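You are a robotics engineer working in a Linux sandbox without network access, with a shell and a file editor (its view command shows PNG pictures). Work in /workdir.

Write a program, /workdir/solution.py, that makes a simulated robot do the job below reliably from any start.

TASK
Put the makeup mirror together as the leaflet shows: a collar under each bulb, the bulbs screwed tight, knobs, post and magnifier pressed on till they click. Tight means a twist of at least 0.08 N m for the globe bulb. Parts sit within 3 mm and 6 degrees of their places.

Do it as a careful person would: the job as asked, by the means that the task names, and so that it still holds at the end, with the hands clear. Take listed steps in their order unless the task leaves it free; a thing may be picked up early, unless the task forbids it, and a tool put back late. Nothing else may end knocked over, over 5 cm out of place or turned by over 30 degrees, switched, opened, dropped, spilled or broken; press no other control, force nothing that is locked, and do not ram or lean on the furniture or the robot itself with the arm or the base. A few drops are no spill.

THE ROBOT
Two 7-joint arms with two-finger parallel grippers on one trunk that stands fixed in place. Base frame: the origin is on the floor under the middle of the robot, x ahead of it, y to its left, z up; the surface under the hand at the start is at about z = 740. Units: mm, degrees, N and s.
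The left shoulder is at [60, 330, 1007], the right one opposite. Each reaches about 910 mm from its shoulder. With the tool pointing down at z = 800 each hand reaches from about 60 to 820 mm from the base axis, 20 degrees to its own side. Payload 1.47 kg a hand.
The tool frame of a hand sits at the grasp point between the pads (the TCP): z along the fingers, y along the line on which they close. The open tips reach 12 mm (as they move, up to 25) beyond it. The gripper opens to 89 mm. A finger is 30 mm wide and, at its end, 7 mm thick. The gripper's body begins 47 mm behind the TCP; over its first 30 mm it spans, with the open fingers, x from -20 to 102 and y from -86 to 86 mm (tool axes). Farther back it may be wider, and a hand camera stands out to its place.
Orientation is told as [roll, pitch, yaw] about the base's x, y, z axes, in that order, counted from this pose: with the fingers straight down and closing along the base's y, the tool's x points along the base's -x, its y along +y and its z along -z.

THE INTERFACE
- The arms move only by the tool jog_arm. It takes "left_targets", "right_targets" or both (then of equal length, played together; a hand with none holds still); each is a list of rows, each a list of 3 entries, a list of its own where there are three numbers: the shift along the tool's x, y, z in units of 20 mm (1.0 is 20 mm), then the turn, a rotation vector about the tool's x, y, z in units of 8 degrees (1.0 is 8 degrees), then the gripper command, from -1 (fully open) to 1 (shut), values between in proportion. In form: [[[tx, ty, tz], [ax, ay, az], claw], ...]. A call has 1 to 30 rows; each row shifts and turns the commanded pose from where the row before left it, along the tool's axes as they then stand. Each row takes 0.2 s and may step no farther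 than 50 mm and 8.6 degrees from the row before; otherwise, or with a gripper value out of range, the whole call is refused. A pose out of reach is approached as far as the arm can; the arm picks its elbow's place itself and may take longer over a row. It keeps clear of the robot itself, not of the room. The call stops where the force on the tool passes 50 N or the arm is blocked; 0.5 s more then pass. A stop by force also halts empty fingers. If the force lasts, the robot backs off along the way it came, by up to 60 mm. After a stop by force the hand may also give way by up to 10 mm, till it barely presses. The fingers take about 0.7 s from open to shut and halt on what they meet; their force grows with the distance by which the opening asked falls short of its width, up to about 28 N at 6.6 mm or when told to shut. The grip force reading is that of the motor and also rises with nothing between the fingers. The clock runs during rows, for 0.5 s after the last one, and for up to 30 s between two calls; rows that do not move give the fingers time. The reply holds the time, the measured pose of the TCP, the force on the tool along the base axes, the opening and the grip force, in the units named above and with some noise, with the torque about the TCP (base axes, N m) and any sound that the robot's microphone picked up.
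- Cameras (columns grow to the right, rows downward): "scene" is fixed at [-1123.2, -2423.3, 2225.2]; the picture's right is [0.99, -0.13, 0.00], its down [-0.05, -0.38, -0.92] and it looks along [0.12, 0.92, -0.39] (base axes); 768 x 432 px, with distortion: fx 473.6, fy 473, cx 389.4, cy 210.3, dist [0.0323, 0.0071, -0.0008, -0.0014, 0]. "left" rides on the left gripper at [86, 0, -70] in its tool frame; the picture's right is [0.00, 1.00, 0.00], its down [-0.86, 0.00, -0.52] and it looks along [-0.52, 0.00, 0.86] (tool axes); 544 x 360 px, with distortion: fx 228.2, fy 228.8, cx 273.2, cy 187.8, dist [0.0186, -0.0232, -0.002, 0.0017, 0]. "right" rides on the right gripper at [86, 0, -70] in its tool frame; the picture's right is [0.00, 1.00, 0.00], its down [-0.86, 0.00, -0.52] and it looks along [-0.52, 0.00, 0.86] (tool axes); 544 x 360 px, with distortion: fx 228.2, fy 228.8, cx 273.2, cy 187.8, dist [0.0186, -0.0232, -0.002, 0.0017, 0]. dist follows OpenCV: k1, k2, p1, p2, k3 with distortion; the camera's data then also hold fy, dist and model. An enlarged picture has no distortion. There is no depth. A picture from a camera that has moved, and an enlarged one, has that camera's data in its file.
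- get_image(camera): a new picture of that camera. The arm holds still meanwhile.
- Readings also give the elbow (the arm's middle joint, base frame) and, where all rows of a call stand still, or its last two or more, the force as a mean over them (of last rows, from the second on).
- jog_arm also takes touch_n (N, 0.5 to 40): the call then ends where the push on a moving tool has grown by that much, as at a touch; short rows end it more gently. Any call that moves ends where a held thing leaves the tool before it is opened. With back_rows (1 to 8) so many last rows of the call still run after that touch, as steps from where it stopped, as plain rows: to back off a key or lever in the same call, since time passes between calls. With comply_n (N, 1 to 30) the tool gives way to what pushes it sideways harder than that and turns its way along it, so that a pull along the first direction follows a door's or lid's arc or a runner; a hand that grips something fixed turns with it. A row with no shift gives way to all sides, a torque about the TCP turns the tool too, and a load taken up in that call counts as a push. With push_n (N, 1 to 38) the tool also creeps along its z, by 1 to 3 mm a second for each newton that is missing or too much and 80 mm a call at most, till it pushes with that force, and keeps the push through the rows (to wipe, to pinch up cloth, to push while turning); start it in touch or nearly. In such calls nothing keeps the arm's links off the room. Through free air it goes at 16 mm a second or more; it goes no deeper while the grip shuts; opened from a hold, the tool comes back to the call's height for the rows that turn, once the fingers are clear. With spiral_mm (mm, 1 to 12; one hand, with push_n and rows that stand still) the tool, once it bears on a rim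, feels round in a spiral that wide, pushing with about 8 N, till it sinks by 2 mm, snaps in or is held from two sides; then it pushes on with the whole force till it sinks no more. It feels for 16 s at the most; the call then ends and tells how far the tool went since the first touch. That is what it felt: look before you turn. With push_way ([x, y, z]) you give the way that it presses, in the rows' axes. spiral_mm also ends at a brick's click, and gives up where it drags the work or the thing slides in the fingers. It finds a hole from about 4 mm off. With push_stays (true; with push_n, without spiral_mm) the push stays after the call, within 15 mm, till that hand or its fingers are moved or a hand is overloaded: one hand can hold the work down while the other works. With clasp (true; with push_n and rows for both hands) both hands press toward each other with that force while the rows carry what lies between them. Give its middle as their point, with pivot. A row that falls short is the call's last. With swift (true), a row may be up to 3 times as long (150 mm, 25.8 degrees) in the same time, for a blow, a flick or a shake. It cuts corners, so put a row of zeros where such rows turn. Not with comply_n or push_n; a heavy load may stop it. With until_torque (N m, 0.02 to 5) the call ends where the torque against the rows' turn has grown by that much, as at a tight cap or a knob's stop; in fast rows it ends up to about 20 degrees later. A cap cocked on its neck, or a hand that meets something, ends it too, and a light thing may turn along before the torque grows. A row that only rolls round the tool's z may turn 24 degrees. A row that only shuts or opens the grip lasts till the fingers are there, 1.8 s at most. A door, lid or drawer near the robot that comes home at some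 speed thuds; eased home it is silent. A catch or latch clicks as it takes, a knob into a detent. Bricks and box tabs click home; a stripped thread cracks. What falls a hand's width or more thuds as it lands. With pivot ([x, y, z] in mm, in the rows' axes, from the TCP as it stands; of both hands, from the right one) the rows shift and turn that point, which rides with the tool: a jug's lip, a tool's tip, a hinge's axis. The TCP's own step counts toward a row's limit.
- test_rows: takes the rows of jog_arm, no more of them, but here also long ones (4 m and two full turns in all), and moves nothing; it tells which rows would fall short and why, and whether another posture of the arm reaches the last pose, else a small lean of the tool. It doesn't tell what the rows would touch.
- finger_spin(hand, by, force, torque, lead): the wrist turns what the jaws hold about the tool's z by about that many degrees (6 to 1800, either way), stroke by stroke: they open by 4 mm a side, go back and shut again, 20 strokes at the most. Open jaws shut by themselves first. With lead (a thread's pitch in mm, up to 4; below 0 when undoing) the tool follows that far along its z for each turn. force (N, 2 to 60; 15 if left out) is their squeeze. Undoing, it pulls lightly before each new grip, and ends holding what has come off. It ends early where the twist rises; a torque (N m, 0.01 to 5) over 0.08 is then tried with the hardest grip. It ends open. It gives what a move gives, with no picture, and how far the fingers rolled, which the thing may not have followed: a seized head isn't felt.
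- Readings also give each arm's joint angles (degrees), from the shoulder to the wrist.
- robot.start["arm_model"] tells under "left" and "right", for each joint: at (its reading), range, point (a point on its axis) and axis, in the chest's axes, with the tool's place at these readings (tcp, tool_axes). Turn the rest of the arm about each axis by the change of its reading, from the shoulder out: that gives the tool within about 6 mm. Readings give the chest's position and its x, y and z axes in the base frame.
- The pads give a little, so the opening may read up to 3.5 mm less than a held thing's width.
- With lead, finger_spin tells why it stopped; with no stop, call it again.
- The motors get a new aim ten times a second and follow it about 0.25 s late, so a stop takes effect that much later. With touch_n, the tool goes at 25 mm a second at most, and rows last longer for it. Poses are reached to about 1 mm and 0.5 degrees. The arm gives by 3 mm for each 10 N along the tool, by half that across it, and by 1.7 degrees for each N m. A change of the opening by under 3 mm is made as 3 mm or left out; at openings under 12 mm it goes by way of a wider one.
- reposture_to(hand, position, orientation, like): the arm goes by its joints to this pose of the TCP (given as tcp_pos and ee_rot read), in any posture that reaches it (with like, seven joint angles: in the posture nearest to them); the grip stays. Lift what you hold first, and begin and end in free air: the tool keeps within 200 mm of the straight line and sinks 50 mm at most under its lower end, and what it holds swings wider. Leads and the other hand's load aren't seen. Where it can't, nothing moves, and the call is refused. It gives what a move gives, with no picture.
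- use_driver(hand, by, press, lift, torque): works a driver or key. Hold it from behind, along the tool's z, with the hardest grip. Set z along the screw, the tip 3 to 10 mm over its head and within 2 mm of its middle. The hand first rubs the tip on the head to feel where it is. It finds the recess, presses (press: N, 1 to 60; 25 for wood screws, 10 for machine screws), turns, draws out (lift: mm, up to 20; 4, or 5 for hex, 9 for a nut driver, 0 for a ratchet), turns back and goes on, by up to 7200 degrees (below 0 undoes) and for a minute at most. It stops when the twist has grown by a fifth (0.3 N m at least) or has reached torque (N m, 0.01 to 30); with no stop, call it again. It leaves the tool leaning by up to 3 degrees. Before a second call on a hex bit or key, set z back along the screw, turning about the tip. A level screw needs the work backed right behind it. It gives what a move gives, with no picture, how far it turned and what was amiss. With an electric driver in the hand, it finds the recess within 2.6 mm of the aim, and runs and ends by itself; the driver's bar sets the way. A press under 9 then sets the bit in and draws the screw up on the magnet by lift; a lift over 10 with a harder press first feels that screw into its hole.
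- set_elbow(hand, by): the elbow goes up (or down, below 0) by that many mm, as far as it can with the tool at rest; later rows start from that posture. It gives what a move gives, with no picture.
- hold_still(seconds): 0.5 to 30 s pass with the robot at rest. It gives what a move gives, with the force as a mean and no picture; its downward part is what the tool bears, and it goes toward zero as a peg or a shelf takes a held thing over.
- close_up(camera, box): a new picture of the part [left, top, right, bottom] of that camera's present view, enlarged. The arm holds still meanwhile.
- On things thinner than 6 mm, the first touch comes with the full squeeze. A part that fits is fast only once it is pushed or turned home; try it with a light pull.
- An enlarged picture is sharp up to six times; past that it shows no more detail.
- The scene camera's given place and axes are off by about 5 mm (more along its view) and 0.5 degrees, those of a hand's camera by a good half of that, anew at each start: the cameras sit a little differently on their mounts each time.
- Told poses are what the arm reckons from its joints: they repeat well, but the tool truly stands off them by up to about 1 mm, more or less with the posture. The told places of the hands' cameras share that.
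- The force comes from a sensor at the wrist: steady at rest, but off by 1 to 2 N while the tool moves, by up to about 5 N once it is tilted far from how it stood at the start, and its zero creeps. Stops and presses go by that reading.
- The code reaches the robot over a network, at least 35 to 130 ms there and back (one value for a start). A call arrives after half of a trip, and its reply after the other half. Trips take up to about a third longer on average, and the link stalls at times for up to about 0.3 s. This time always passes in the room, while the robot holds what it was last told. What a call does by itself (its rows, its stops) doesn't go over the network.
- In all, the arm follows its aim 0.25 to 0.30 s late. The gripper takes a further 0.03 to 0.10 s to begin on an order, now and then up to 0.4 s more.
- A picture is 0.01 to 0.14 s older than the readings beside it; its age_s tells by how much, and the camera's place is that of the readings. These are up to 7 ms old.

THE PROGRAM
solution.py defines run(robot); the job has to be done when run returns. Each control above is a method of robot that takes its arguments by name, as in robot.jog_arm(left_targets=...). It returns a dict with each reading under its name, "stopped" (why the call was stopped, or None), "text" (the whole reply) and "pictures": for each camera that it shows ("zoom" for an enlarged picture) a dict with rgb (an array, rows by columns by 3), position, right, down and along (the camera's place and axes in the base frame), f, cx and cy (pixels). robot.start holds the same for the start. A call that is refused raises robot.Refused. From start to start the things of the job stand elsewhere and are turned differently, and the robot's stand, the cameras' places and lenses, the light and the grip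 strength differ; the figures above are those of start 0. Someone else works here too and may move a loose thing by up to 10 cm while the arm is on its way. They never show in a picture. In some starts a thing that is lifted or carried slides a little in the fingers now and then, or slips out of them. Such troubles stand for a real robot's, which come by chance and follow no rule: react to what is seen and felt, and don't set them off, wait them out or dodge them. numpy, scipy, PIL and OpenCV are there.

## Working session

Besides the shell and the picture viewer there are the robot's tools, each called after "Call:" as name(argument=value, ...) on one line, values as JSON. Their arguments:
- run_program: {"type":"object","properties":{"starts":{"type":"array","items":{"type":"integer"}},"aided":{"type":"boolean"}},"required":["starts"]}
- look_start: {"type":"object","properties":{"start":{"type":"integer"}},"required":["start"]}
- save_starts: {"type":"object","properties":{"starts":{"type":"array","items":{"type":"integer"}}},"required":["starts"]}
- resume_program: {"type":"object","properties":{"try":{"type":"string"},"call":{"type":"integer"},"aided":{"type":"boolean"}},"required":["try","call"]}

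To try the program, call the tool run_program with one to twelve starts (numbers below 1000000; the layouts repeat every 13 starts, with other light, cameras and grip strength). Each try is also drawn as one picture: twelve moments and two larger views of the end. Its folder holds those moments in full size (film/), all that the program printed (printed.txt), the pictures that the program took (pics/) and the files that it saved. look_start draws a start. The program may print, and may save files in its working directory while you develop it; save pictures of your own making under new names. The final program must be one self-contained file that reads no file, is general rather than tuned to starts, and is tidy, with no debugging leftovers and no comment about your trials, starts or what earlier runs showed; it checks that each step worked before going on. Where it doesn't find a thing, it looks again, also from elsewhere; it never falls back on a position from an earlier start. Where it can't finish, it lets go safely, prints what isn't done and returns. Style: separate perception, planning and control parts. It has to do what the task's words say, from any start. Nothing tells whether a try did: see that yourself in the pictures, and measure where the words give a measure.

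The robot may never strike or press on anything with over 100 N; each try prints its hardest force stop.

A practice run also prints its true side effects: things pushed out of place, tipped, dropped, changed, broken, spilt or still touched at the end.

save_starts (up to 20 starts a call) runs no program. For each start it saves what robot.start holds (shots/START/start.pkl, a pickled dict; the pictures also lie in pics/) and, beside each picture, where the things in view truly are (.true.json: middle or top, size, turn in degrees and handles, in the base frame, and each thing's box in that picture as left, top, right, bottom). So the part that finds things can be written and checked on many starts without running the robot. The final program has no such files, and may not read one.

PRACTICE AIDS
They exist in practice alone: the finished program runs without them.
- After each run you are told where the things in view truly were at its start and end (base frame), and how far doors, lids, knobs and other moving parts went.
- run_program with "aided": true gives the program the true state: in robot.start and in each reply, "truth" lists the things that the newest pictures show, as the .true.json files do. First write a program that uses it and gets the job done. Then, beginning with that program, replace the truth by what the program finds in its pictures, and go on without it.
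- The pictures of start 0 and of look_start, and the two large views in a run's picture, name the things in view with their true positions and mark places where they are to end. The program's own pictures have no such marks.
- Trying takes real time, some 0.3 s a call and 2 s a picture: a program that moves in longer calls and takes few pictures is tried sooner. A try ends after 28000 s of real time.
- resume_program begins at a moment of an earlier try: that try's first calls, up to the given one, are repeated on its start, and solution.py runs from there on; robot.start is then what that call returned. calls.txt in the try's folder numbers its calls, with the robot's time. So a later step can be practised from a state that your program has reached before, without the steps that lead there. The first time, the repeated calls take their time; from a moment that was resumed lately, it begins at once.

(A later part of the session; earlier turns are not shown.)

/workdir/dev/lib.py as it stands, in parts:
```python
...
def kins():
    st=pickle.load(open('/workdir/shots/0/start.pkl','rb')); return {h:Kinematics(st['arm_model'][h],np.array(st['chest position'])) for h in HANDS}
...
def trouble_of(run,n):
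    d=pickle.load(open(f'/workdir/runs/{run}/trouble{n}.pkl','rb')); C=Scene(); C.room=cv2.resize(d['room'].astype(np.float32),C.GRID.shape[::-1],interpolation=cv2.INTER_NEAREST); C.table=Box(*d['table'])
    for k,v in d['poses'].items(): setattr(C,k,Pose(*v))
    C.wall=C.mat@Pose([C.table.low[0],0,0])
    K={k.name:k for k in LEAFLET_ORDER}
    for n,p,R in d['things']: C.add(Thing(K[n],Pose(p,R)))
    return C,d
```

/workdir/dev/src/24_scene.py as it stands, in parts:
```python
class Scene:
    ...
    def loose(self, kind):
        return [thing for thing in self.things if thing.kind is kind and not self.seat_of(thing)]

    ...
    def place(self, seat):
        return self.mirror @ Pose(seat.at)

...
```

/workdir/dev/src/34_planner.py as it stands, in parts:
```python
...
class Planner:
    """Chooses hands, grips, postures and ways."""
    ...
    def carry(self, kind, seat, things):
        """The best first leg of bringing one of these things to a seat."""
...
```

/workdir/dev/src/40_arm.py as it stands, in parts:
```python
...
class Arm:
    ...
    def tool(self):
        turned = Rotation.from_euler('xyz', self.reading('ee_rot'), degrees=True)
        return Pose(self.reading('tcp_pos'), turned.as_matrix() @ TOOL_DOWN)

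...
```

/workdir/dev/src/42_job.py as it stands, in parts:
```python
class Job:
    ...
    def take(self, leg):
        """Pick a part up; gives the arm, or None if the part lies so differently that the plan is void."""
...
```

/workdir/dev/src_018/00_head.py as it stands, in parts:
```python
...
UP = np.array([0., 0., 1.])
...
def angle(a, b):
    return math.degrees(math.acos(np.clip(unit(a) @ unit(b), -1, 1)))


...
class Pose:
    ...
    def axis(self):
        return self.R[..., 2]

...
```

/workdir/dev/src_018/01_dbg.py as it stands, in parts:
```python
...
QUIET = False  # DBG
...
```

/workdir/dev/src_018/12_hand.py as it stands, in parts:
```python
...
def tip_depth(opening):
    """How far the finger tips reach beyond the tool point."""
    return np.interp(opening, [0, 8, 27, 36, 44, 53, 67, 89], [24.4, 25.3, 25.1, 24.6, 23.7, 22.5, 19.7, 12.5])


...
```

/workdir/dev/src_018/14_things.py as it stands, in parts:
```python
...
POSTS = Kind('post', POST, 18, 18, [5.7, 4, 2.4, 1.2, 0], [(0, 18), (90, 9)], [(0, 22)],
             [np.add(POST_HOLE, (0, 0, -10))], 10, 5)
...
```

```bash
cd /workdir; cat > /tmp/w6.py <<'EOF'
exec(open('/workdir/dev/lib.py').read())
os.chdir('/tmp'); QUIET=True
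def gd(k,g):
    w=g([0,0,k.waist]); return 'p%.0f%s x%.1f d%.1f'%(math.degrees(math.atan2(-g.axis[0],-g.axis[2])),'s%.0f'%math.degrees(math.asin(np.clip(g.axis[1],-1,1))) if abs(g.axis[1])>.1 else '',w[0],tip_depth(k.width)-w[2])
C,d=trouble_of('018_start69',2); P=Planner(C,kins())
for s in C.seats:
    if s.thing: s.done=True
kind=POSTS; seat=C.place([s for s in C.seats if s.kind is POSTS][0]); thing=C.loose(POSTS)[0]
for i in range(5):
    t=time.time(); L=P.carry(kind,seat,[thing])
    if not np.isfinite(L.cost): print('FAIL'); break
    print(round(time.time()-t,1),'s',L.take.hand,round(L.cost,1),gd(kind,L.grip),'tilt',angle(L.take.tool.axis,-UP),angle(L.put.tool.axis,-UP),'open',L.take.opening,L.put.opening,L.final,L.goal.p,angle(L.goal.axis,UP))
    thing.pose=L.goal
    if L.final: break
EOF
python3 /tmp/w6.py; (ONLY=post,magnifier python3 /tmp/t8.py 43 50 56 44 46 47)
```

```text
9.0 s right 14.0 p-180s-90 x0.0 d6.2 tilt 0.5311991638588057 0.0 open 48.0 48.0 False [342.  40. 749.] 89.99999999999999
5.2 s left 6.9 p30 x-6.0 d0.0 tilt 59.99999999999999 29.977880760458838 open 32.0 32.0 True [572.46  -5.67 764.95] 0.056996657294604056
== 43 4
pos r14.0[p-180s-90 x0 d6]>90>l6.9[p30 x-6 d0]P0
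mag r0.0P0
17 s
== 50 11
pos r15.2[p30 x-12 d1]>0>l0.1P0
mag r0.1P0
20 s
== 56 4
pos r14.0[p-180s-90 x0 d6]>90>l6.9[p30 x-6 d0]P0
mag r0.0P0
17 s
== 44 5
pos r0.0P0
mag r0.3P0
7 s
== 46 7
pos r0.3P0
mag r0.1P0
7 s
== 47 8
pos r0.0P0
mag r0.5P0
7 s
```

```bash
cd /workdir; grep -n "== call" runs/018_start69/log.txt | sed -n 8,16p; grep -n "TROUBLE" runs/018_start69/log.txt; ls runs | tail -30
```

```text
127:[ 717] == call 220 collar [120. -82.   0.] bring
138:[ 783] == call 240 collar [-120.    0.    0.] bring
149:[ 858] == call 265 knob [ -62. -102.    0.] bring
162:[ 939] == call 289 knob [ -62. -102.    0.] secure
170:[ 985] == call 300 knob [  62. -102.    0.] bring
184:[1065] == call 323 knob [  62. -102.    0.] secure
190:[1095] == call 331 post [  0. -96. -10.] bring
192:[1115] == call 332 post [  0. -96. -10.] survey
214:[1220] == call 377 post [  0. -96. -10.] bring
80:[ 471] TROUBLE the fingers did not take it properly
191:[1103] TROUBLE no way was found to get at it
215:[1227] TROUBLE no way was found to get at it
239:[1335] TROUBLE no way was found to get at it
263:[1450] TROUBLE no way was found to get at it
287:[1559] TROUBLE no way was found to get at it
014_start43
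014_start44
014_start45
014_start46
014_start47
014_start48
014_start49
014_start50
014_start51
015_start52
015_start53
015_start55
015_start56
015_start57
015_start58
015_start59
015_start60
015_start61
015_start62
015_start63
015_start64
016_start57
018_start68
018_start69
018_start70
018_start71
018_start72
018_start73
018_start76
018_start77
```

Call:
run_program(starts=[82,81,84,90,87,89,79,83])

```text
start 82: the program ran to its end; ended at 1944 s after 1169 calls; force stops 0; side effects: none; picture: runs/019_start82/film.png
truly, at the start (base frame, mm): makeup mirror middle [668.0, -15.0, 769.0], turned -95.0 degrees; bulb collar middle [632.0, -220.0, 755.0], turned -95.0 degrees; bulb collar middle [599.0, -337.0, 755.0], turned 156.0 degrees; bulb collar middle [692.0, -194.0, 755.0], turned 155.0 degrees; bulb collar middle [671.0, -402.0, 755.0], turned -130.0 degrees; bulb collar middle [750.0, -248.0, 755.0], turned -150.0 degrees; bulb collar middle [751.0, -398.0, 755.0], turned -19.0 degrees; globe bulb middle [567.0, 253.0, 769.0], turned -90.0 degrees; globe bulb middle [606.0, 367.0, 769.0], turned -157.0 degrees; globe bulb middle [776.0, 221.0, 784.0], turned -31.0 degrees; globe bulb middle [500.0, 190.0, 760.0], turned -109.0 degrees; globe bulb middle [708.0, 303.0, 784.0], turned -95.0 degrees; globe bulb middle [766.0, 368.0, 769.0], turned 53.0 degrees; control knob middle [532.0, -458.0, 748.0], turned 169.0 degrees; control knob middle [723.0, -326.0, 757.0], turned 170.0 degrees; magnifier post middle [584.0, -246.0, 758.0], turned -50.0 degrees
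truly, at the end (base frame, mm): makeup mirror middle [669.0, -15.0, 769.0], turned -95.0 degrees; bulb collar middle [599.0, 113.0, 781.0], turned 125.0 degrees; bulb collar middle [658.0, -134.0, 781.0], turned -160.0 degrees; bulb collar middle [577.0, -127.0, 781.0], turned 89.0 degrees; globe bulb middle [576.0, -126.0, 806.0], turned 49.0 degrees; globe bulb middle [599.0, 113.0, 806.0], turned 86.0 degrees; globe bulb middle [740.0, -142.0, 806.0], turned -137.0 degrees; globe bulb middle [658.0, -134.0, 806.0], turned -116.0 degrees; globe bulb middle [762.0, 97.0, 806.0], turned 115.0 degrees; globe bulb middle [680.0, 105.0, 806.0], turned 126.0 degrees; control knob middle [573.0, 57.0, 783.0], turned -159.0 degrees; magnifier post middle [574.0, -6.0, 782.0], turned -167.0 degrees; magnifier middle [574.0, -6.0, 802.0], turned 35.0 degrees
post: it is not where it was seen
The mirror is put together.

start 81: the program ran to its end; ended at 1624 s after 1004 calls; force stops 0; side effects: none; picture: runs/019_start81/film.png
truly, at the start (base frame, mm): makeup mirror middle [613.0, -63.0, 769.0], turned -90.0 degrees; bulb collar middle [594.0, -237.0, 755.0], turned -174.0 degrees; bulb collar middle [599.0, -324.0, 755.0], turned 84.0 degrees; bulb collar middle [664.0, -271.0, 755.0], turned -90.0 degrees; bulb collar middle [746.0, -392.0, 755.0], turned 59.0 degrees; bulb collar middle [732.0, -271.0, 755.0], turned -90.0 degrees; bulb collar middle [670.0, -355.0, 755.0], turned -90.0 degrees; globe bulb middle [473.0, 303.0, 769.0], turned 33.0 degrees; globe bulb middle [615.0, 351.0, 760.0], turned 10.0 degrees; globe bulb middle [757.0, 280.0, 766.0], turned 41.0 degrees; globe bulb middle [338.0, 112.0, 757.0], turned -13.0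 degrees; globe bulb middle [622.0, 257.0, 784.0], turned -90.0 degrees; globe bulb middle [690.0, 315.0, 769.0], turned 49.0 degrees; control knob middle [492.0, -447.0, 757.0], turned 166.0 degrees; control knob middle [715.0, -502.0, 748.0], turned -60.0 degrees; magnifier post middle [524.0, -273.0, 770.0], turned -90.0 degrees
truly, at the end (base frame, mm): makeup mirror middle [613.0, -63.0, 769.0], turned -90.0 degrees; bulb collar middle [614.0, -183.0, 781.0], turned 51.0 degrees; bulb collar middle [531.0, -183.0, 781.0], turned -45.0 degrees; globe bulb middle [531.0, -183.0, 806.0], turned -4.0 degrees; globe bulb middle [613.0, -183.0, 806.0], turned 131.0 degrees; globe bulb middle [531.0, 57.0, 806.0], turned -146.0 degrees; globe bulb middle [695.0, -183.0, 806.0], turned 175.0 degrees; globe bulb middle [695.0, 57.0, 806.0], turned 45.0 degrees; globe bulb middle [613.0, 57.0, 806.0], turned -153.0 degrees; control knob middle [511.0, -125.0, 783.0], turned 43.0 degrees; magnifier middle [517.0, -63.0, 802.0], turned -8.0 degrees
The mirror is put together.

start 84: the program ran to its end; ended at 1700 s after 1065 calls; force stops 1, the hardest at 52 N; side effects: none; picture: runs/019_start84/film.png
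truly, at the start (base frame, mm): makeup mirror middle [688.0, -35.0, 769.0], turned -92.0 degrees; bulb collar middle [657.0, -237.0, 755.0], turned 86.0 degrees; bulb collar middle [622.0, -416.0, 755.0], turned -161.0 degrees; bulb collar middle [731.0, -244.0, 755.0], turned -92.0 degrees; bulb collar middle [734.0, -485.0, 746.0], turned 58.0 degrees; bulb collar middle [772.0, -247.0, 755.0], turned 71.0 degrees; bulb collar middle [737.0, -376.0, 755.0], turned -25.0 degrees; globe bulb middle [540.0, 299.0, 769.0], turned 86.0 degrees; globe bulb middle [827.0, 331.0, 769.0], turned -72.0 degrees; globe bulb middle [864.0, 291.0, 769.0], turned 7.0 degrees; globe bulb middle [451.0, 222.0, 760.0], turned -10.0 degrees; globe bulb middle [746.0, 395.0, 757.0], turned 134.0 degrees; globe bulb middle [590.0, 367.0, 761.0], turned 14.0 degrees; control knob middle [596.0, -360.0, 757.0], turned -85.0 degrees; control knob middle [795.0, -462.0, 748.0], turned 9.0 degrees; magnifier post middle [591.0, -241.0, 770.0], turned -92.0 degrees
truly, at the end (base frame, mm): makeup mirror middle [688.0, -34.0, 769.0], turned -92.0 degrees; bulb collar middle [610.0, 88.0, 781.0], turned -123.0 degrees; bulb collar middle [766.0, -157.0, 781.0], turned 64.0 degrees; bulb collar middle [602.0, -151.0, 781.0], turned -94.0 degrees; globe bulb middle [692.0, 86.0, 806.0], turned 137.0 degrees; globe bulb middle [684.0, -154.0, 806.0], turned 96.0 degrees; globe bulb middle [602.0, -152.0, 806.0], turned 56.0 degrees; globe bulb middle [774.0, 83.0, 806.0], turned 53.0 degrees; globe bulb middle [766.0, -157.0, 806.0], turned -19.0 degrees; globe bulb middle [610.0, 88.0, 806.0], turned 176.0 degrees; control knob middle [584.0, -93.0, 783.0], turned 151.0 degrees; magnifier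 middle [592.0, -31.0, 802.0], turned -10.0 degrees
knob: the fingers did not take it properly
The mirror is put together.

start 90: the program ran to its end; ended at 1851 s after 1094 calls; force stops 0; side effects: none; picture: runs/019_start90/film.png
truly, at the start (base frame, mm): makeup mirror middle [564.0, -179.0, 768.0], turned 171.0 degrees; bulb collar middle [597.0, -406.0, 755.0], turned -100.0 degrees; bulb collar middle [585.0, -473.0, 755.0], turned -100.0 degrees; bulb collar middle [649.0, -379.0, 755.0], turned 70.0 degrees; bulb collar middle [682.0, -667.0, 746.0], turned -51.0 degrees; bulb collar middle [731.0, -429.0, 755.0], turned -100.0 degrees; bulb collar middle [734.0, -586.0, 755.0], turned -174.0 degrees; globe bulb middle [550.0, 144.0, 769.0], turned -24.0 degrees; globe bulb middle [831.0, -16.0, 769.0], turned -83.0 degrees; globe bulb middle [775.0, 23.0, 784.0], turned -100.0 degrees; globe bulb middle [621.0, 176.0, 769.0], turned -122.0 degrees; globe bulb middle [835.0, 113.0, 766.0], turned 112.0 degrees; globe bulb middle [744.0, 159.0, 769.0], turned 20.0 degrees; control knob middle [561.0, -511.0, 757.0], turned 180.0 degrees; control knob middle [752.0, -495.0, 757.0], turned 4.0 degrees; magnifier post middle [525.0, -395.0, 770.0], turned -100.0 degrees
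truly, at the end (base frame, mm): makeup mirror middle [563.0, -179.0, 768.0], turned 170.0 degrees; bulb collar middle [459.0, -77.0, 779.0], turned 113.0 degrees; bulb collar middle [445.0, -158.0, 779.0], turned 95.0 degrees; bulb collar middle [431.0, -239.0, 779.0], turned -40.0 degrees; globe bulb middle [667.0, -280.0, 806.0], turned -154.0 degrees; globe bulb middle [681.0, -199.0, 806.0], turned 149.0 degrees; globe bulb middle [695.0, -118.0, 806.0], turned -85.0 degrees; globe bulb middle [445.0, -158.0, 803.0], turned 79.0 degrees; globe bulb middle [431.0, -239.0, 803.0], turned 49.0 degrees; globe bulb middle [458.0, -78.0, 803.0], turned 26.0 degrees; magnifier middle [579.0, -84.0, 801.0], turned 148.0 degrees
bulb: the fingers do not get round it
The mirror is put together.

start 87: the program ran to its end; ended at 1837 s after 1126 calls; force stops 0; side effects: none; picture: runs/019_start87/film.png
truly, at the start (base frame, mm): makeup mirror middle [648.0, -112.0, 769.0], turned -96.0 degrees; bulb collar middle [609.0, -317.0, 755.0], turned -96.0 degrees; bulb collar middle [630.0, -387.0, 755.0], turned 70.0 degrees; bulb collar middle [678.0, -328.0, 755.0], turned -10.0 degrees; bulb collar middle [662.0, -557.0, 746.0], turned 100.0 degrees; bulb collar middle [744.0, -332.0, 755.0], turned -96.0 degrees; bulb collar middle [744.0, -431.0, 755.0], turned 102.0 degrees; globe bulb middle [412.0, 90.0, 760.0], turned 14.0 degrees; globe bulb middle [828.0, 199.0, 769.0], turned 31.0 degrees; globe bulb middle [803.0, 62.0, 769.0], turned -64.0 degrees; globe bulb middle [471.0, 6.0, 760.0], turned 19.0 degrees; globe bulb middle [766.0, 251.0, 769.0], turned -42.0 degrees; globe bulb middle [715.0, 287.0, 760.0], turned 7.0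 degrees; control knob middle [578.0, -470.0, 757.0], turned 101.0 degrees; control knob middle [691.0, -410.0, 757.0], turned 80.0 degrees; magnifier post middle [533.0, -271.0, 758.0], turned -3.0 degrees
truly, at the end (base frame, mm): makeup mirror middle [648.0, -110.0, 769.0], turned -96.0 degrees; bulb collar middle [717.0, -238.0, 781.0], turned 100.0 degrees; bulb collar middle [636.0, -230.0, 781.0], turned -139.0 degrees; bulb collar middle [555.0, -221.0, 781.0], turned -108.0 degrees; globe bulb middle [742.0, 0.0, 806.0], turned 42.0 degrees; globe bulb middle [636.0, -230.0, 806.0], turned 101.0 degrees; globe bulb middle [554.0, -221.0, 806.0], turned 27.0 degrees; globe bulb middle [661.0, 9.0, 806.0], turned -90.0 degrees; globe bulb middle [579.0, 18.0, 806.0], turned 177.0 degrees; globe bulb middle [717.0, -238.0, 806.0], turned -116.0 degrees; control knob middle [540.0, -161.0, 783.0], turned 162.0 degrees; magnifier middle [553.0, -100.0, 802.0], turned 0.0 degrees
collar: the fingers did not take it properly
The mirror is put together.

start 89: the program ran to its end; ended at 1858 s after 1102 calls; force stops 0; side effects: none; picture: runs/019_start89/film.png
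truly, at the start (base frame, mm): makeup mirror middle [563.0, 51.0, 769.0], turned -103.0 degrees; bulb collar middle [614.0, -208.0, 755.0], turned -91.0 degrees; bulb collar middle [565.0, -464.0, 746.0], turned 47.0 degrees; bulb collar middle [682.0, -208.0, 755.0], turned -91.0 degrees; bulb collar middle [777.0, -314.0, 755.0], turned -82.0 degrees; bulb collar middle [750.0, -209.0, 755.0], turned -91.0 degrees; bulb collar middle [687.0, -253.0, 755.0], turned 3.0 degrees; globe bulb middle [473.0, 294.0, 769.0], turned 108.0 degrees; globe bulb middle [645.0, 245.0, 784.0], turned -91.0 degrees; globe bulb middle [738.0, 309.0, 799.0], turned 60.0 degrees; globe bulb middle [493.0, 347.0, 769.0], turned -33.0 degrees; globe bulb middle [679.0, 446.0, 757.0], turned -26.0 degrees; globe bulb middle [646.0, 414.0, 760.0], turned -51.0 degrees; control knob middle [535.0, -280.0, 757.0], turned 152.0 degrees; control knob middle [715.0, -386.0, 757.0], turned 131.0 degrees; magnifier post middle [554.0, -174.0, 758.0], turned 32.0 degrees
truly, at the end (base frame, mm): makeup mirror middle [565.0, 51.0, 769.0], turned -104.0 degrees; bulb collar middle [593.0, 168.0, 782.0], turned 92.0 degrees; bulb collar middle [457.0, -46.0, 781.0], turned 173.0 degrees; bulb collar middle [513.0, 187.0, 781.0], turned 44.0 degrees; bulb collar middle [616.0, -85.0, 781.0], turned -117.0 degrees; globe bulb middle [593.0, 167.0, 806.0], turned -154.0 degrees; globe bulb middle [616.0, -85.0, 806.0], turned 14.0 degrees; globe bulb middle [673.0, 148.0, 806.0], turned 164.0 degrees; globe bulb middle [513.0, 187.0, 806.0], turned -42.0 degrees; globe bulb middle [536.0, -66.0, 806.0], turned 168.0 degrees; globe bulb middle [456.0, -46.0, 806.0], turned 139.0 degrees;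 control knob middle [480.0, 135.0, 783.0], turned -146.0 degrees; control knob middle [451.0, 15.0, 783.0], turned 10.0 degrees; magnifier middle [471.0, 74.0, 802.0], turned -153.0 degrees
bulb: it does not go into its seat
The mirror is put together.

start 79: the program ran to its end; ended at 1693 s after 1028 calls; force stops 0; side effects: none; picture: runs/019_start79/film.png
truly, at the start (base frame, mm): makeup mirror middle [537.0, 32.0, 768.0], turned 166.0 degrees; bulb collar middle [593.0, -172.0, 755.0], turned 14.0 degrees; bulb collar middle [591.0, -229.0, 755.0], turned -163.0 degrees; bulb collar middle [683.0, -198.0, 755.0], turned -88.0 degrees; bulb collar middle [686.0, -266.0, 755.0], turned -88.0 degrees; bulb collar middle [751.0, -195.0, 755.0], turned -88.0 degrees; bulb collar middle [768.0, -237.0, 755.0], turned 116.0 degrees; globe bulb middle [445.0, 248.0, 760.0], turned 1.0 degrees; globe bulb middle [626.0, 254.0, 784.0], turned -88.0 degrees; globe bulb middle [701.0, 256.0, 784.0], turned -88.0 degrees; globe bulb middle [363.0, 358.0, 760.0], turned -82.0 degrees; globe bulb middle [551.0, 448.0, 757.0], turned 138.0 degrees; globe bulb middle [648.0, 375.0, 769.0], turned -55.0 degrees; control knob middle [536.0, -346.0, 757.0], turned 99.0 degrees; control knob middle [715.0, -453.0, 748.0], turned 1.0 degrees; magnifier post middle [543.0, -205.0, 770.0], turned -88.0 degrees
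truly, at the end (base frame, mm): makeup mirror middle [537.0, 33.0, 768.0], turned 165.0 degrees; bulb collar middle [400.0, -15.0, 779.0], turned 74.0 degrees; bulb collar middle [421.0, 64.0, 779.0], turned 137.0 degrees; bulb collar middle [442.0, 143.0, 779.0], turned -94.0 degrees; globe bulb middle [441.0, 143.0, 804.0], turned 28.0 degrees; globe bulb middle [673.0, 81.0, 807.0], turned -103.0 degrees; globe bulb middle [652.0, 2.0, 806.0], turned 152.0 degrees; globe bulb middle [399.0, -16.0, 803.0], turned 154.0 degrees; globe bulb middle [631.0, -77.0, 806.0], turned 131.0 degrees; globe bulb middle [420.0, 64.0, 803.0], turned 86.0 degrees; control knob middle [623.0, 116.0, 783.0], turned 23.0 degrees; control knob middle [503.0, 147.0, 782.0], turned 62.0 degrees; magnifier middle [561.0, 126.0, 801.0], turned 44.0 degrees
bulb: it does not go into its seat
The mirror is put together.

start 83: the program ran to its end; ended at 1605 s after 952 calls; force stops 0; side effects: none; picture: runs/019_start83/film.png
truly, at the start (base frame, mm): makeup mirror middle [584.0, -46.0, 768.0], turned -9.0 degrees; bulb collar middle [605.0, -255.0, 755.0], turned -94.0 degrees; bulb collar middle [532.0, -402.0, 755.0], turned -85.0 degrees; bulb collar middle [654.0, -233.0, 755.0], turned -25.0 degrees; bulb collar middle [702.0, -304.0, 755.0], turned -145.0 degrees; bulb collar middle [740.0, -264.0, 755.0], turned -94.0 degrees; bulb collar middle [760.0, -333.0, 755.0], turned 169.0 degrees; globe bulb middle [586.0, 200.0, 784.0], turned -94.0 degrees; globe bulb middle [535.0, 336.0, 769.0], turned 10.0 degrees; globe bulb middle [803.0, 255.0, 766.0], turned -36.0 degrees; globe bulb middle [510.0, 212.0, 769.0], turned 68.0 degrees;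 globe bulb middle [625.0, 338.0, 769.0], turned -42.0 degrees; globe bulb middle [753.0, 388.0, 757.0], turned 101.0 degrees; control knob middle [457.0, -390.0, 757.0], turned -143.0 degrees; control knob middle [720.0, -402.0, 757.0], turned 67.0 degrees; magnifier post middle [533.0, -252.0, 770.0], turned -94.0 degrees
truly, at the end (base frame, mm): makeup mirror middle [584.0, -46.0, 768.0], turned -9.0 degrees; bulb collar middle [465.0, -28.0, 779.0], turned -70.0 degrees; bulb collar middle [453.0, -108.0, 779.0], turned 93.0 degrees; globe bulb middle [715.0, 16.0, 806.0], turned -107.0 degrees; globe bulb middle [465.0, -27.0, 804.0], turned 11.0 degrees; globe bulb middle [452.0, -108.0, 804.0], turned -124.0 degrees; globe bulb middle [690.0, -146.0, 806.0], turned 78.0 degrees; globe bulb middle [478.0, 54.0, 804.0], turned -46.0 degrees; globe bulb middle [702.0, -65.0, 806.0], turned 146.0 degrees; magnifier middle [569.0, -141.0, 801.0], turned 119.0 degrees
The mirror is put together.
```

```bash
cd /workdir; for s in 82 81 84 90 87 89 79 83; do echo "=== $s heard: $(grep -c HEARD runs/019_start$s/log.txt)"; grep -E "HEARD|TROUBLE|STOPPED|REFUSED|CRASH|SLIP|replan|calibrate" runs/019_start$s/log.txt | cut -c1-200; done
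```

```text
=== 82 heard: 4
[  21] calibrate right 0.97 [ 87.09  -0.12 -71.29]
[  62] calibrate left 0.99 [ 87.53   0.11 -72.09]
[ 940]   HEARD heard: snap
[1090]   HEARD heard: snap
[1137] TROUBLE it is not where it was seen
[1574]   HEARD heard: snap
[1722]   HEARD heard: snap
[3895]   REFUSED 4 [ 270.  260. 1080.] [ 20.2  20.4  21.  142.2 -21.1 -19.8  -0.1] [ 14.52 -50.67   2.2  137.95   1.71  92.7   16.  ]
=== 81 heard: 4
[  20] calibrate right 0.99 [ 83.31  -1.34 -66.71]
[  56] calibrate left 0.99 [ 84.84   1.58 -71.88]
[1042]   HEARD heard: snap
[1166]   HEARD heard: snap
[1301]   HEARD heard: snap
[1441]   HEARD heard: snap
=== 84 heard: 4
[  20] calibrate right 0.97 [ 89.11   1.93 -77.66]
[  58] calibrate left 0.99 [ 85.57  -1.24 -70.23]
[ 933]   HEARD heard: snap
[ 974] TROUBLE the fingers did not take it properly
[1264]   HEARD heard: snap
[1404]   HEARD heard: snap
[1404]   STOPPED jog_arm stopped in row 15 (right hand): the force on the tool passed its limit at 52 N (the readings are from after the stop); the commanded pose is now the measured one
[1535]   HEARD heard: snap
=== 90 heard: 4
[  22] calibrate right 0.99 [ 86.14  -2.58 -71.51]
[  65] calibrate left 0.97 [ 85.86  -1.7  -72.22]
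[ 938]   HEARD heard: snap
[1083]   HEARD heard: snap
[1221]   HEARD heard: snap
[1361]   HEARD heard: snap
[4037] TROUBLE the fingers do not get round it
=== 87 heard: 4
[  21] calibrate right 0.99 [ 88.65  -0.34 -74.54]
[  59] calibrate left 0.99 [ 87.5   -0.63 -67.06]
[ 322] TROUBLE the fingers did not take it properly
[1069]   HEARD heard: snap
[1191]   HEARD heard: snap
[1407]   HEARD heard: snap
[1531]   HEARD heard: snap
=== 89 heard: 4
[  20] calibrate right 0.99 [ 87.01   0.72 -72.97]
[  62] calibrate left 0.99 [ 85.12  -0.1  -65.3 ]
[1012]   HEARD heard: snap
[1156]   HEARD heard: snap
[1438]   HEARD heard: snap
[1593]   HEARD heard: snap
[2574]  replan 10.75 0.67 3.82 True
[2593]  replan 11.10 0.25 3.82 True
[2614]  replan 11.08 0.27 3.82 True
[2634]  replan 11.07 0.26 3.82 True
[2655]  replan 11.07 0.24 3.83 True
[2655] TROUBLE it does not go into its seat
=== 79 heard: 4
[  19] calibrate right 0.99 [ 84.09  -0.8  -68.25]
[  58] calibrate left 0.97 [ 89.63   1.45 -72.63]
[ 902]   HEARD heard: snap
[1061]   HEARD heard: snap
[1221]   HEARD heard: snap
[1378]   HEARD heard: snap
[3212]  replan 10.96 0.28 2.65 True
[3232]  replan 11.01 0.01 2.65 True
[3251]  replan 11.02 0.03 2.64 True
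[3271]  replan 11.05 0.02 2.64 True
[3290]  replan 11.04 0.04 2.64 True
[3290] TROUBLE it does not go into its seat
=== 83 heard: 4
[  20] calibrate right 0.99 [ 86.56  -1.08 -72.67]
[  60] calibrate left 0.99 [ 85.64  -2.64 -68.1 ]
[ 938]   HEARD heard: snap
[1053]   HEARD heard: snap
[1190]   HEARD heard: snap
[1305]   HEARD heard: snap
```

View /workdir/runs/019_start82/film.png

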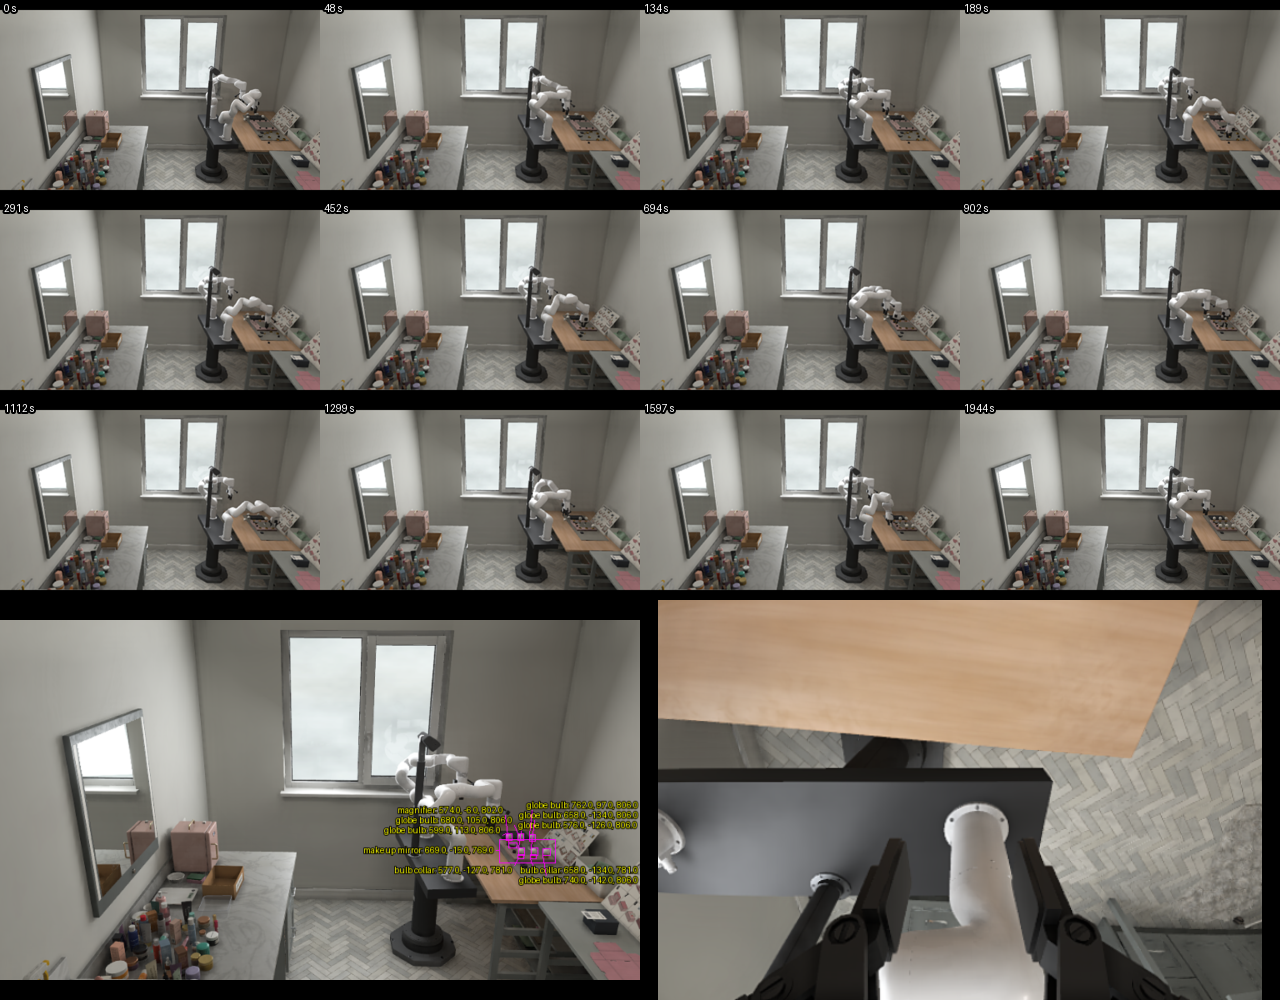

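```bash
cd /workdir; for s in 82 84 90 87; do echo "=== $s"; grep -B6 -A45 TROUBLE runs/019_start$s/log.txt | grep -v travel | cut -c1-220 | head -40; done
```

```text
=== 82
[1090]   HEARD heard: snap
[1090]   push 27 [562.2 -69.2 815.8] [ 0.6 -0.2  0.2] F [-2.4 -0.9 26.7] idle [0.3 0.6 0.9]
[1094] == call 314 post [  0. -96. -10.] bring
[1103]  plan right 14.00 STAGE [ 585.56 -246.12  758.03] 89.88 tilt 0.12 0.00 grip [ 0.   -1.   19.01] open 48.00
[1137]   take 0.12 1.00 [17.23 16.92 -9.01] 89.88 [ 589.02 -240.78  766.99]
[1137] TROUBLE it is not where it was seen
[1140] == call 322 post [  0. -96. -10.] survey
[1226] find_mirror 0.6701318 0.46 [669.59 -14.49 774.31]
[1228] holder [(0.55, 1876, array([ 562., -215.])), (0.12, 639, array([758., 325.])), (0.17, 426, array([793., 213.])), (0.2, 1144, array([ 674., -187.])), (0.17, 570, array([837.,  89.])), (0.14, 1144, array([ 681., -18
[1230] cand post [ 675. -195.] 5 0.22 [ 677.63 -213.43  757.99] 90.59
[1253] cand close post [ 675. -195.] 5 0.57 [ 654.31 -203.78  757.99] 89.56
[1254] survey: mirror [669.59 -14.49 774.31] missing {}
[1254] == call 367 post [  0. -96. -10.] bring
[1262]  plan right 14.05 STAGE [ 670.97 -196.97  758.13] 89.56 tilt 0.44 0.00 grip [-6.    0.   21.19] open 25.00
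[1288]   take 0.67 1.00 [0.09 0.28 0.01] 0.62 [ 671.14 -196.86  758.15]
[1298]   shut 17.80 [ 0.1   0.24 -0.2 ] [0.2 0.5 0.6]
[1344]   grip post 0.79 [-0.14 -0.09 -0.04] 0.48 loose 0.79 [-0.14 -0.09 -0.04] 0.48 
[1362] == call 398 post [  0. -96. -10.] bring
[1367]  plan left 7.74 STAGE [359.96  40.39 748.74] 90.16 tilt 60.16 30.00 grip [-9.    0.   21.19] open 32.00
[1398]   take 0.78 1.00 [-1.59 -1.99  0.21] 0.50 [358.37  38.36 749.1 ]
[1408]   shut 17.50 [-0.32  0.12 -0.37] [ 0.7  1.2 -0.1]
[1437]   grip post 0.84 [ 0.2  -0.25  0.27] 0.67 loose 0.84 [ 0.2  -0.25  0.27] 0.67 
[1455] == call 425 post [  0. -96. -10.] bring
[1463]  plan left 0.05 final [339.99 159.77 758.02] 0.22 tilt 0.22 0.19 grip [ 0.    0.   19.49] open 32.00
[1478]   take 0.89 1.00 [ 0.82 -0.12 -0.01] 0.21 [340.75 159.68 758.01]
[1488]   shut 17.50 [0.05 0.62 0.7 ] [ 0.1 -0.2  0.1]
[1506]   grip post 0.80 [-0.31 -0.12 -0.38] 0.44 loose 0.80 [-0.31 -0.12 -0.38] 0.44 
[1510]   sight [np.float64(1.0), np.float64(1.0), np.float64(0.63)] 0.74 [-1.05  0.09  0.77] own 0.70 [-0.12 -0.16  0.  ] [572.79  -5.87 765.39]
[1524]   aim [0. 0. 0.] err [-0.06 -0.48 -0.11]
=== 84
[ 936] == call 281 knob [  62. -102.    0.] bring
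[ 937]  plan right 1.51 final [ 794.58 -460.64  747.96] 0.00 tilt 20.00 19.84 grip [ 9.    0.   21.13] open 38.00
[ 957]   take 0.84 1.00 [ 0.09 -0.91  0.01] 0.01 [ 794.67 -461.55  747.96]
[ 969]   shut 0.00 [ 0.16  0.17 -0.6 ] [ 0.3 -0.3  0.1]
[ 974] TROUBLE the fingers did not take it properly
[ 975] == call 293 knob [  62. -102.    0.] survey
[1060] find_mirror 0.68229204 0.47 [688.59 -34.03 775.2 ]
[1062] holder [(0.16, 426, array([867., 299.])), (0.52, 1738, array([ 592., -240.])), (0.11, 770, array([ 724., -491.])), (0.1, 770, array([ 724., -490.])), (0.11, 770, array([ 724., -491.])), (0.11, 770, array([ 724., -
[1062] forget knob [ 794.67 -461.55  739.96] 0.01
[1064] cand knob [ 717.5 -482.5] 4 0.69 [ 718.28 -482.93  739.92] 0.00
[1065] survey: mirror [688.59 -34.03 775.2 ] missing {}
[1065] == call 333 knob [  62. -102.    0.] bring
[1066]  plan right 0.02 final [ 718.28 -482.93  747.92] 0.00 tilt 0.00 0.23 grip [ 0.    0.   19.43] open 38.00
[1093]   take 0.75 1.00 [-0.09 -0.23  0.06] 0.00 [ 718.19 -483.16  747.99]
[1105]   shut 23.50 [0.21 0.16 0.68] [-0.1 -0.1  0.5]
[1133]   grip knob 0.86 [ 0.22 -0.05  0.23] 0.15 loose 0.86 [ 0.22 -0.05  0.23] 0.15 
[1137]   sight [np.float64(1.0), np.float64(1.0), np.float64(1.0)] 0.75 [-0.27 -0.4  -0.09] own 0.85 [ 0.34  0.01 -0.  ] [584.42 -92.58 775.47]
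[1152]   aim [0. 0. 0.] err [ 0.4  -0.08  0.59]
[1158]   felt 6.99 [ 0.54 -0.09  6.99]
[1166]   push 7 [584.7 -92.8 810.8] [ -0.5  -0.8 165. ] F [-1.8  0.8  6.1] idle [ 0.3 -0.2 -0.4]
[1166]   pushed 6.99 [ 0.61 -0.    6.99]
[1173]   aim [0.9 0.  0. ] err [-0.51 -0.21  0.19]
[1178]   felt 7.59 [ 0.94 -0.39  7.59]
[1186]   push 7 [585.1 -93.1 811.4] [ -0.4  -0.8 164.9] F [-1.8 -1.2  6.1] idle [ 0.   0.4 -0.3]
[1186]   pushed 7.60 [ 1.   -0.35  7.59]
[1195]   aim [0.  0.9 0. ] err [-0.21 -0.21 -0.01]
[1201]   felt 6.89 [0.75 0.33 6.89]
[1208]   push 7 [584.5 -92.2 810.7] [ -0.1  -0.1 164.9] F [-1.8 -0.2  6.4] idle [ 0.   0.7 -0.3]
[1208]   pushed 6.89 [0.69 0.31 6.89]
[1215]   aim [-0.9  0.   0. ] err [-0.48 -0.17  0.59]
[1223]   felt 2.49 [-0.62  0.43  2.49]
[1231]   inspect knob 0.84 1.00 [-0.03 -0.29  1.22] 0.65
[1231] == call 378 knob [  62. -102.    0.] secure
=== 90
[3993]   tighten 0.61 [0.2 0.2 0.1]
[3999]   inspect bulb 0.86 0.96 [-0.   -0.02 -0.26] 0.94
[3999] == call 913 bulb [120.   82.    0.5] bring
[4002]  plan left 7.67 STAGE [843.95 105.9  768.37] 70.94 tilt 29.06 30.00 grip [ 0.    0.   13.15] open 54.00
[4023]   take 0.52 1.00 [-0.9  -0.74 -0.01] 1.13 [843.57 105.78 768.32]
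[4037] TROUBLE the fingers do not get round it
[4039] == call 927 bulb [120.   82.    0.5] survey
[4124] find_mirror 0.5422575 0.54 [ 563.67 -178.68  773.6 ]
[4125] holder [(0.68, 1024, array([ 526., -396.])), (0.13, 385, array([839.,  70.])), (0.16, 583, array([856., 143.])), (0.11, 811, array([697., -41.])), (0.12, 811, array([ 549., -333.])), (0.24, 811, array([ 661., -314
[4125] survey: mirror [ 563.67 -178.68  773.6 ] missing {}
[4125] == call 969 bulb [120.   82.    0.5] bring
[4128]  plan left 9.55 STAGE [843.57 105.78 768.32] 71.00 tilt 33.72 29.59 grip [ 5.    0.   17.15] open 54.00
[4155]   take 0.76 0.79 [-0.12 -0.22  0.02] 0.93 [843.78 106.1  768.55]
[4168]   shut 40.70 [ 0.25 -0.21  1.58] [ 0.2  0.4 -0.2]
[4202]   grip bulb 0.65 [ 0.21 -0.17  0.04] 1.00 loose 0.65 [ 0.21 -0.17  0.04] 1.00 
[4221] == call 997 bulb [120.   82.    0.5] bring
[4223]  plan left 2.16 final [460.12 100.05 760.1 ] 70.11 tilt 40.11 29.97 grip [ 0.    0.   13.15] open 54.00
[4241]   take 0.74 1.00 [-0.41 -2.54 -0.18] 11.14 [456.8   90.15 760.7 ]
[4241] == call 1004 bulb [120.   82.    0.5] bring
[4244]  plan left 2.26 final [456.8   90.15 760.7 ] 68.95 tilt 38.95 29.97 grip [ 0.    0.   13.15] open 54.00
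[4258]   take 0.72 1.00 [0.13 0.09 0.01] 0.28 [456.85  90.07 760.63]
[4271]   shut 39.20 [ 0.16 -0.05  0.25] [0.3 0.4 0.2]
[4309]   grip bulb 0.65 [-0.16  0.01 -0.03] 0.41 loose 0.65 [-0.16  0.01 -0.03] 0.41 
[4313]   sight [np.float64(1.0), np.float64(0.62)] 0.70 [-0.5  -0.2  -0.65] own 0.78 [ 0.04 -0.05  0.  ] [ 431.1  -239.52  772.25]
[4326]   aim [0. 0. 0.] err [-0.11  0.15 -0.04]
[4333]   felt 9.10 [-0.48  0.2   9.09]
[4340]   inspect bulb 0.70 0.98 [ 0.12 -0.03  9.16] 0.96
[4340] == call 1036 bulb [120.   82.    0.5] secure
[4340]  screw plan right 0.95 165 0.48
[4355]   inspect bulb 0.75 1.00 [-0.09 -0.06  8.52] 0.58
=== 87
[ 274] survey: mirror [ 648.36 -110.8   774.88] missing {}
[ 274] == call 70 collar [-120.   82.    0.] bring
[ 276]  plan right 2.50 final [ 677.33 -327.22  755.59] 0.01 tilt 19.99 19.62 grip [-9.   0.  23.6] open 50.00
[ 307]   take 0.85 1.00 [ 0.24 -0.9  -0.04] 0.02 [ 677.57 -328.13  755.55]
[ 318]   shut 0.00 [-0.06 -0.17  0.5 ] [0.3 0.1 0.3]
[ 322] TROUBLE the fingers did not take it properly
[ 323] == call 80 collar [-120.    0.    0.] survey
[ 394] find_mirror 0.7097929 0.41 [ 648.78 -110.58  774.75]
[ 396] holder [(0.55, 811, array([ 537., -309.])), (0.21, 811, array([ 697., -416.])), (0.25, 1123, array([ 584., -476.])), (0.19, 811, array([705., 283.])), (0.11, 581, array([802.,  29.])), (0.17, 571, array([838., 189
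[ 396] forget collar [ 677.57 -328.13  749.05] 0.05
[ 399] cand collar [ 647.5 -292.5] 4 0.59 [ 647.29 -291.2   749.04] 0.00
[ 399] survey: mirror [ 648.78 -110.58  774.75] missing {}
[ 399] == call 119 collar [-120.    0.    0.] bring
[ 400]  plan right 0.39 final [ 608.23 -315.47  755.58] 0.01 tilt 0.01 0.26 grip [ 0.   0.  20.4] open 50.00
[ 427]   take 0.81 1.00 [ 0.35 -1.   -0.06] 0.01 [ 608.57 -316.47  755.52]
[ 442]   shut 35.60 [0.03 0.78 0.18] [ 0.  -0.1  0. ]
[ 485]   grip collar 0.89 [-0.29  0.04 -0.14] 0.20 loose 0.89 [-0.29  0.04 -0.14] 0.20 
[ 490]   sight [np.float64(1.0), np.float64(1.0), np.float64(1.0)] 0.79 [-0.98 -0.69  0.91] own 0.81 [ 0.07 -0.01 -0.  ] [661.12   7.98 775.15]
[ 500]   aim [0. 0. 0.] err [-0.01 -0.24  0.91]
[ 507]   felt -0.19 [ 0.33  0.39 -0.19]
[ 512]   inspect collar 0.81 0.93 [-0.04  0.17  0.11] 0.17
[ 512] == call 156 collar [120.  82.   0.] bring
[ 514]  plan right 0.23 final [ 629.43 -386.19  755.65] 0.01 tilt 0.01 0.26 grip [ 0.   0.  20.4] open 50.00
[ 527]   take 0.81 1.00 [ 0.75 -1.06 -0.1 ] 0.03 [ 630.17 -387.26  755.55]
[ 538]   shut 35.30 [ 0.33 -0.44 -0.45] [ 0.2 -0.4  0.3]
[ 552]   grip collar 0.88 [ 0.23  0.03 -0.07] 0.26 loose 0.88 [ 0.23  0.03 -0.07] 0.26 
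[ 557]   sight [np.float64(1.0), np.float64(1.0), np.float64(0.94)] 0.85 [0.75 0.1  0.17] own 0.78 [ 0.01  0.01 -0.  ] [ 716.62 -239.54  775.56]
[ 571]   aim [0. 0. 0.] err [-0.28  0.02  0.15]
[ 578]   felt -0.25 [-0.08  0.15 -0.25]
[ 584]   inspect collar 0.90 0.88 [-0.2  -0.14 -0.12] 0.24
[ 584] == call 178 collar [-120.  -82.    0.] bring
[ 585]  plan right 0.26 final [ 647.29 -291.2   755.54] 0.00 tilt 0.00 0.26 grip [ 0.   0.  20.4] open 50.00
```

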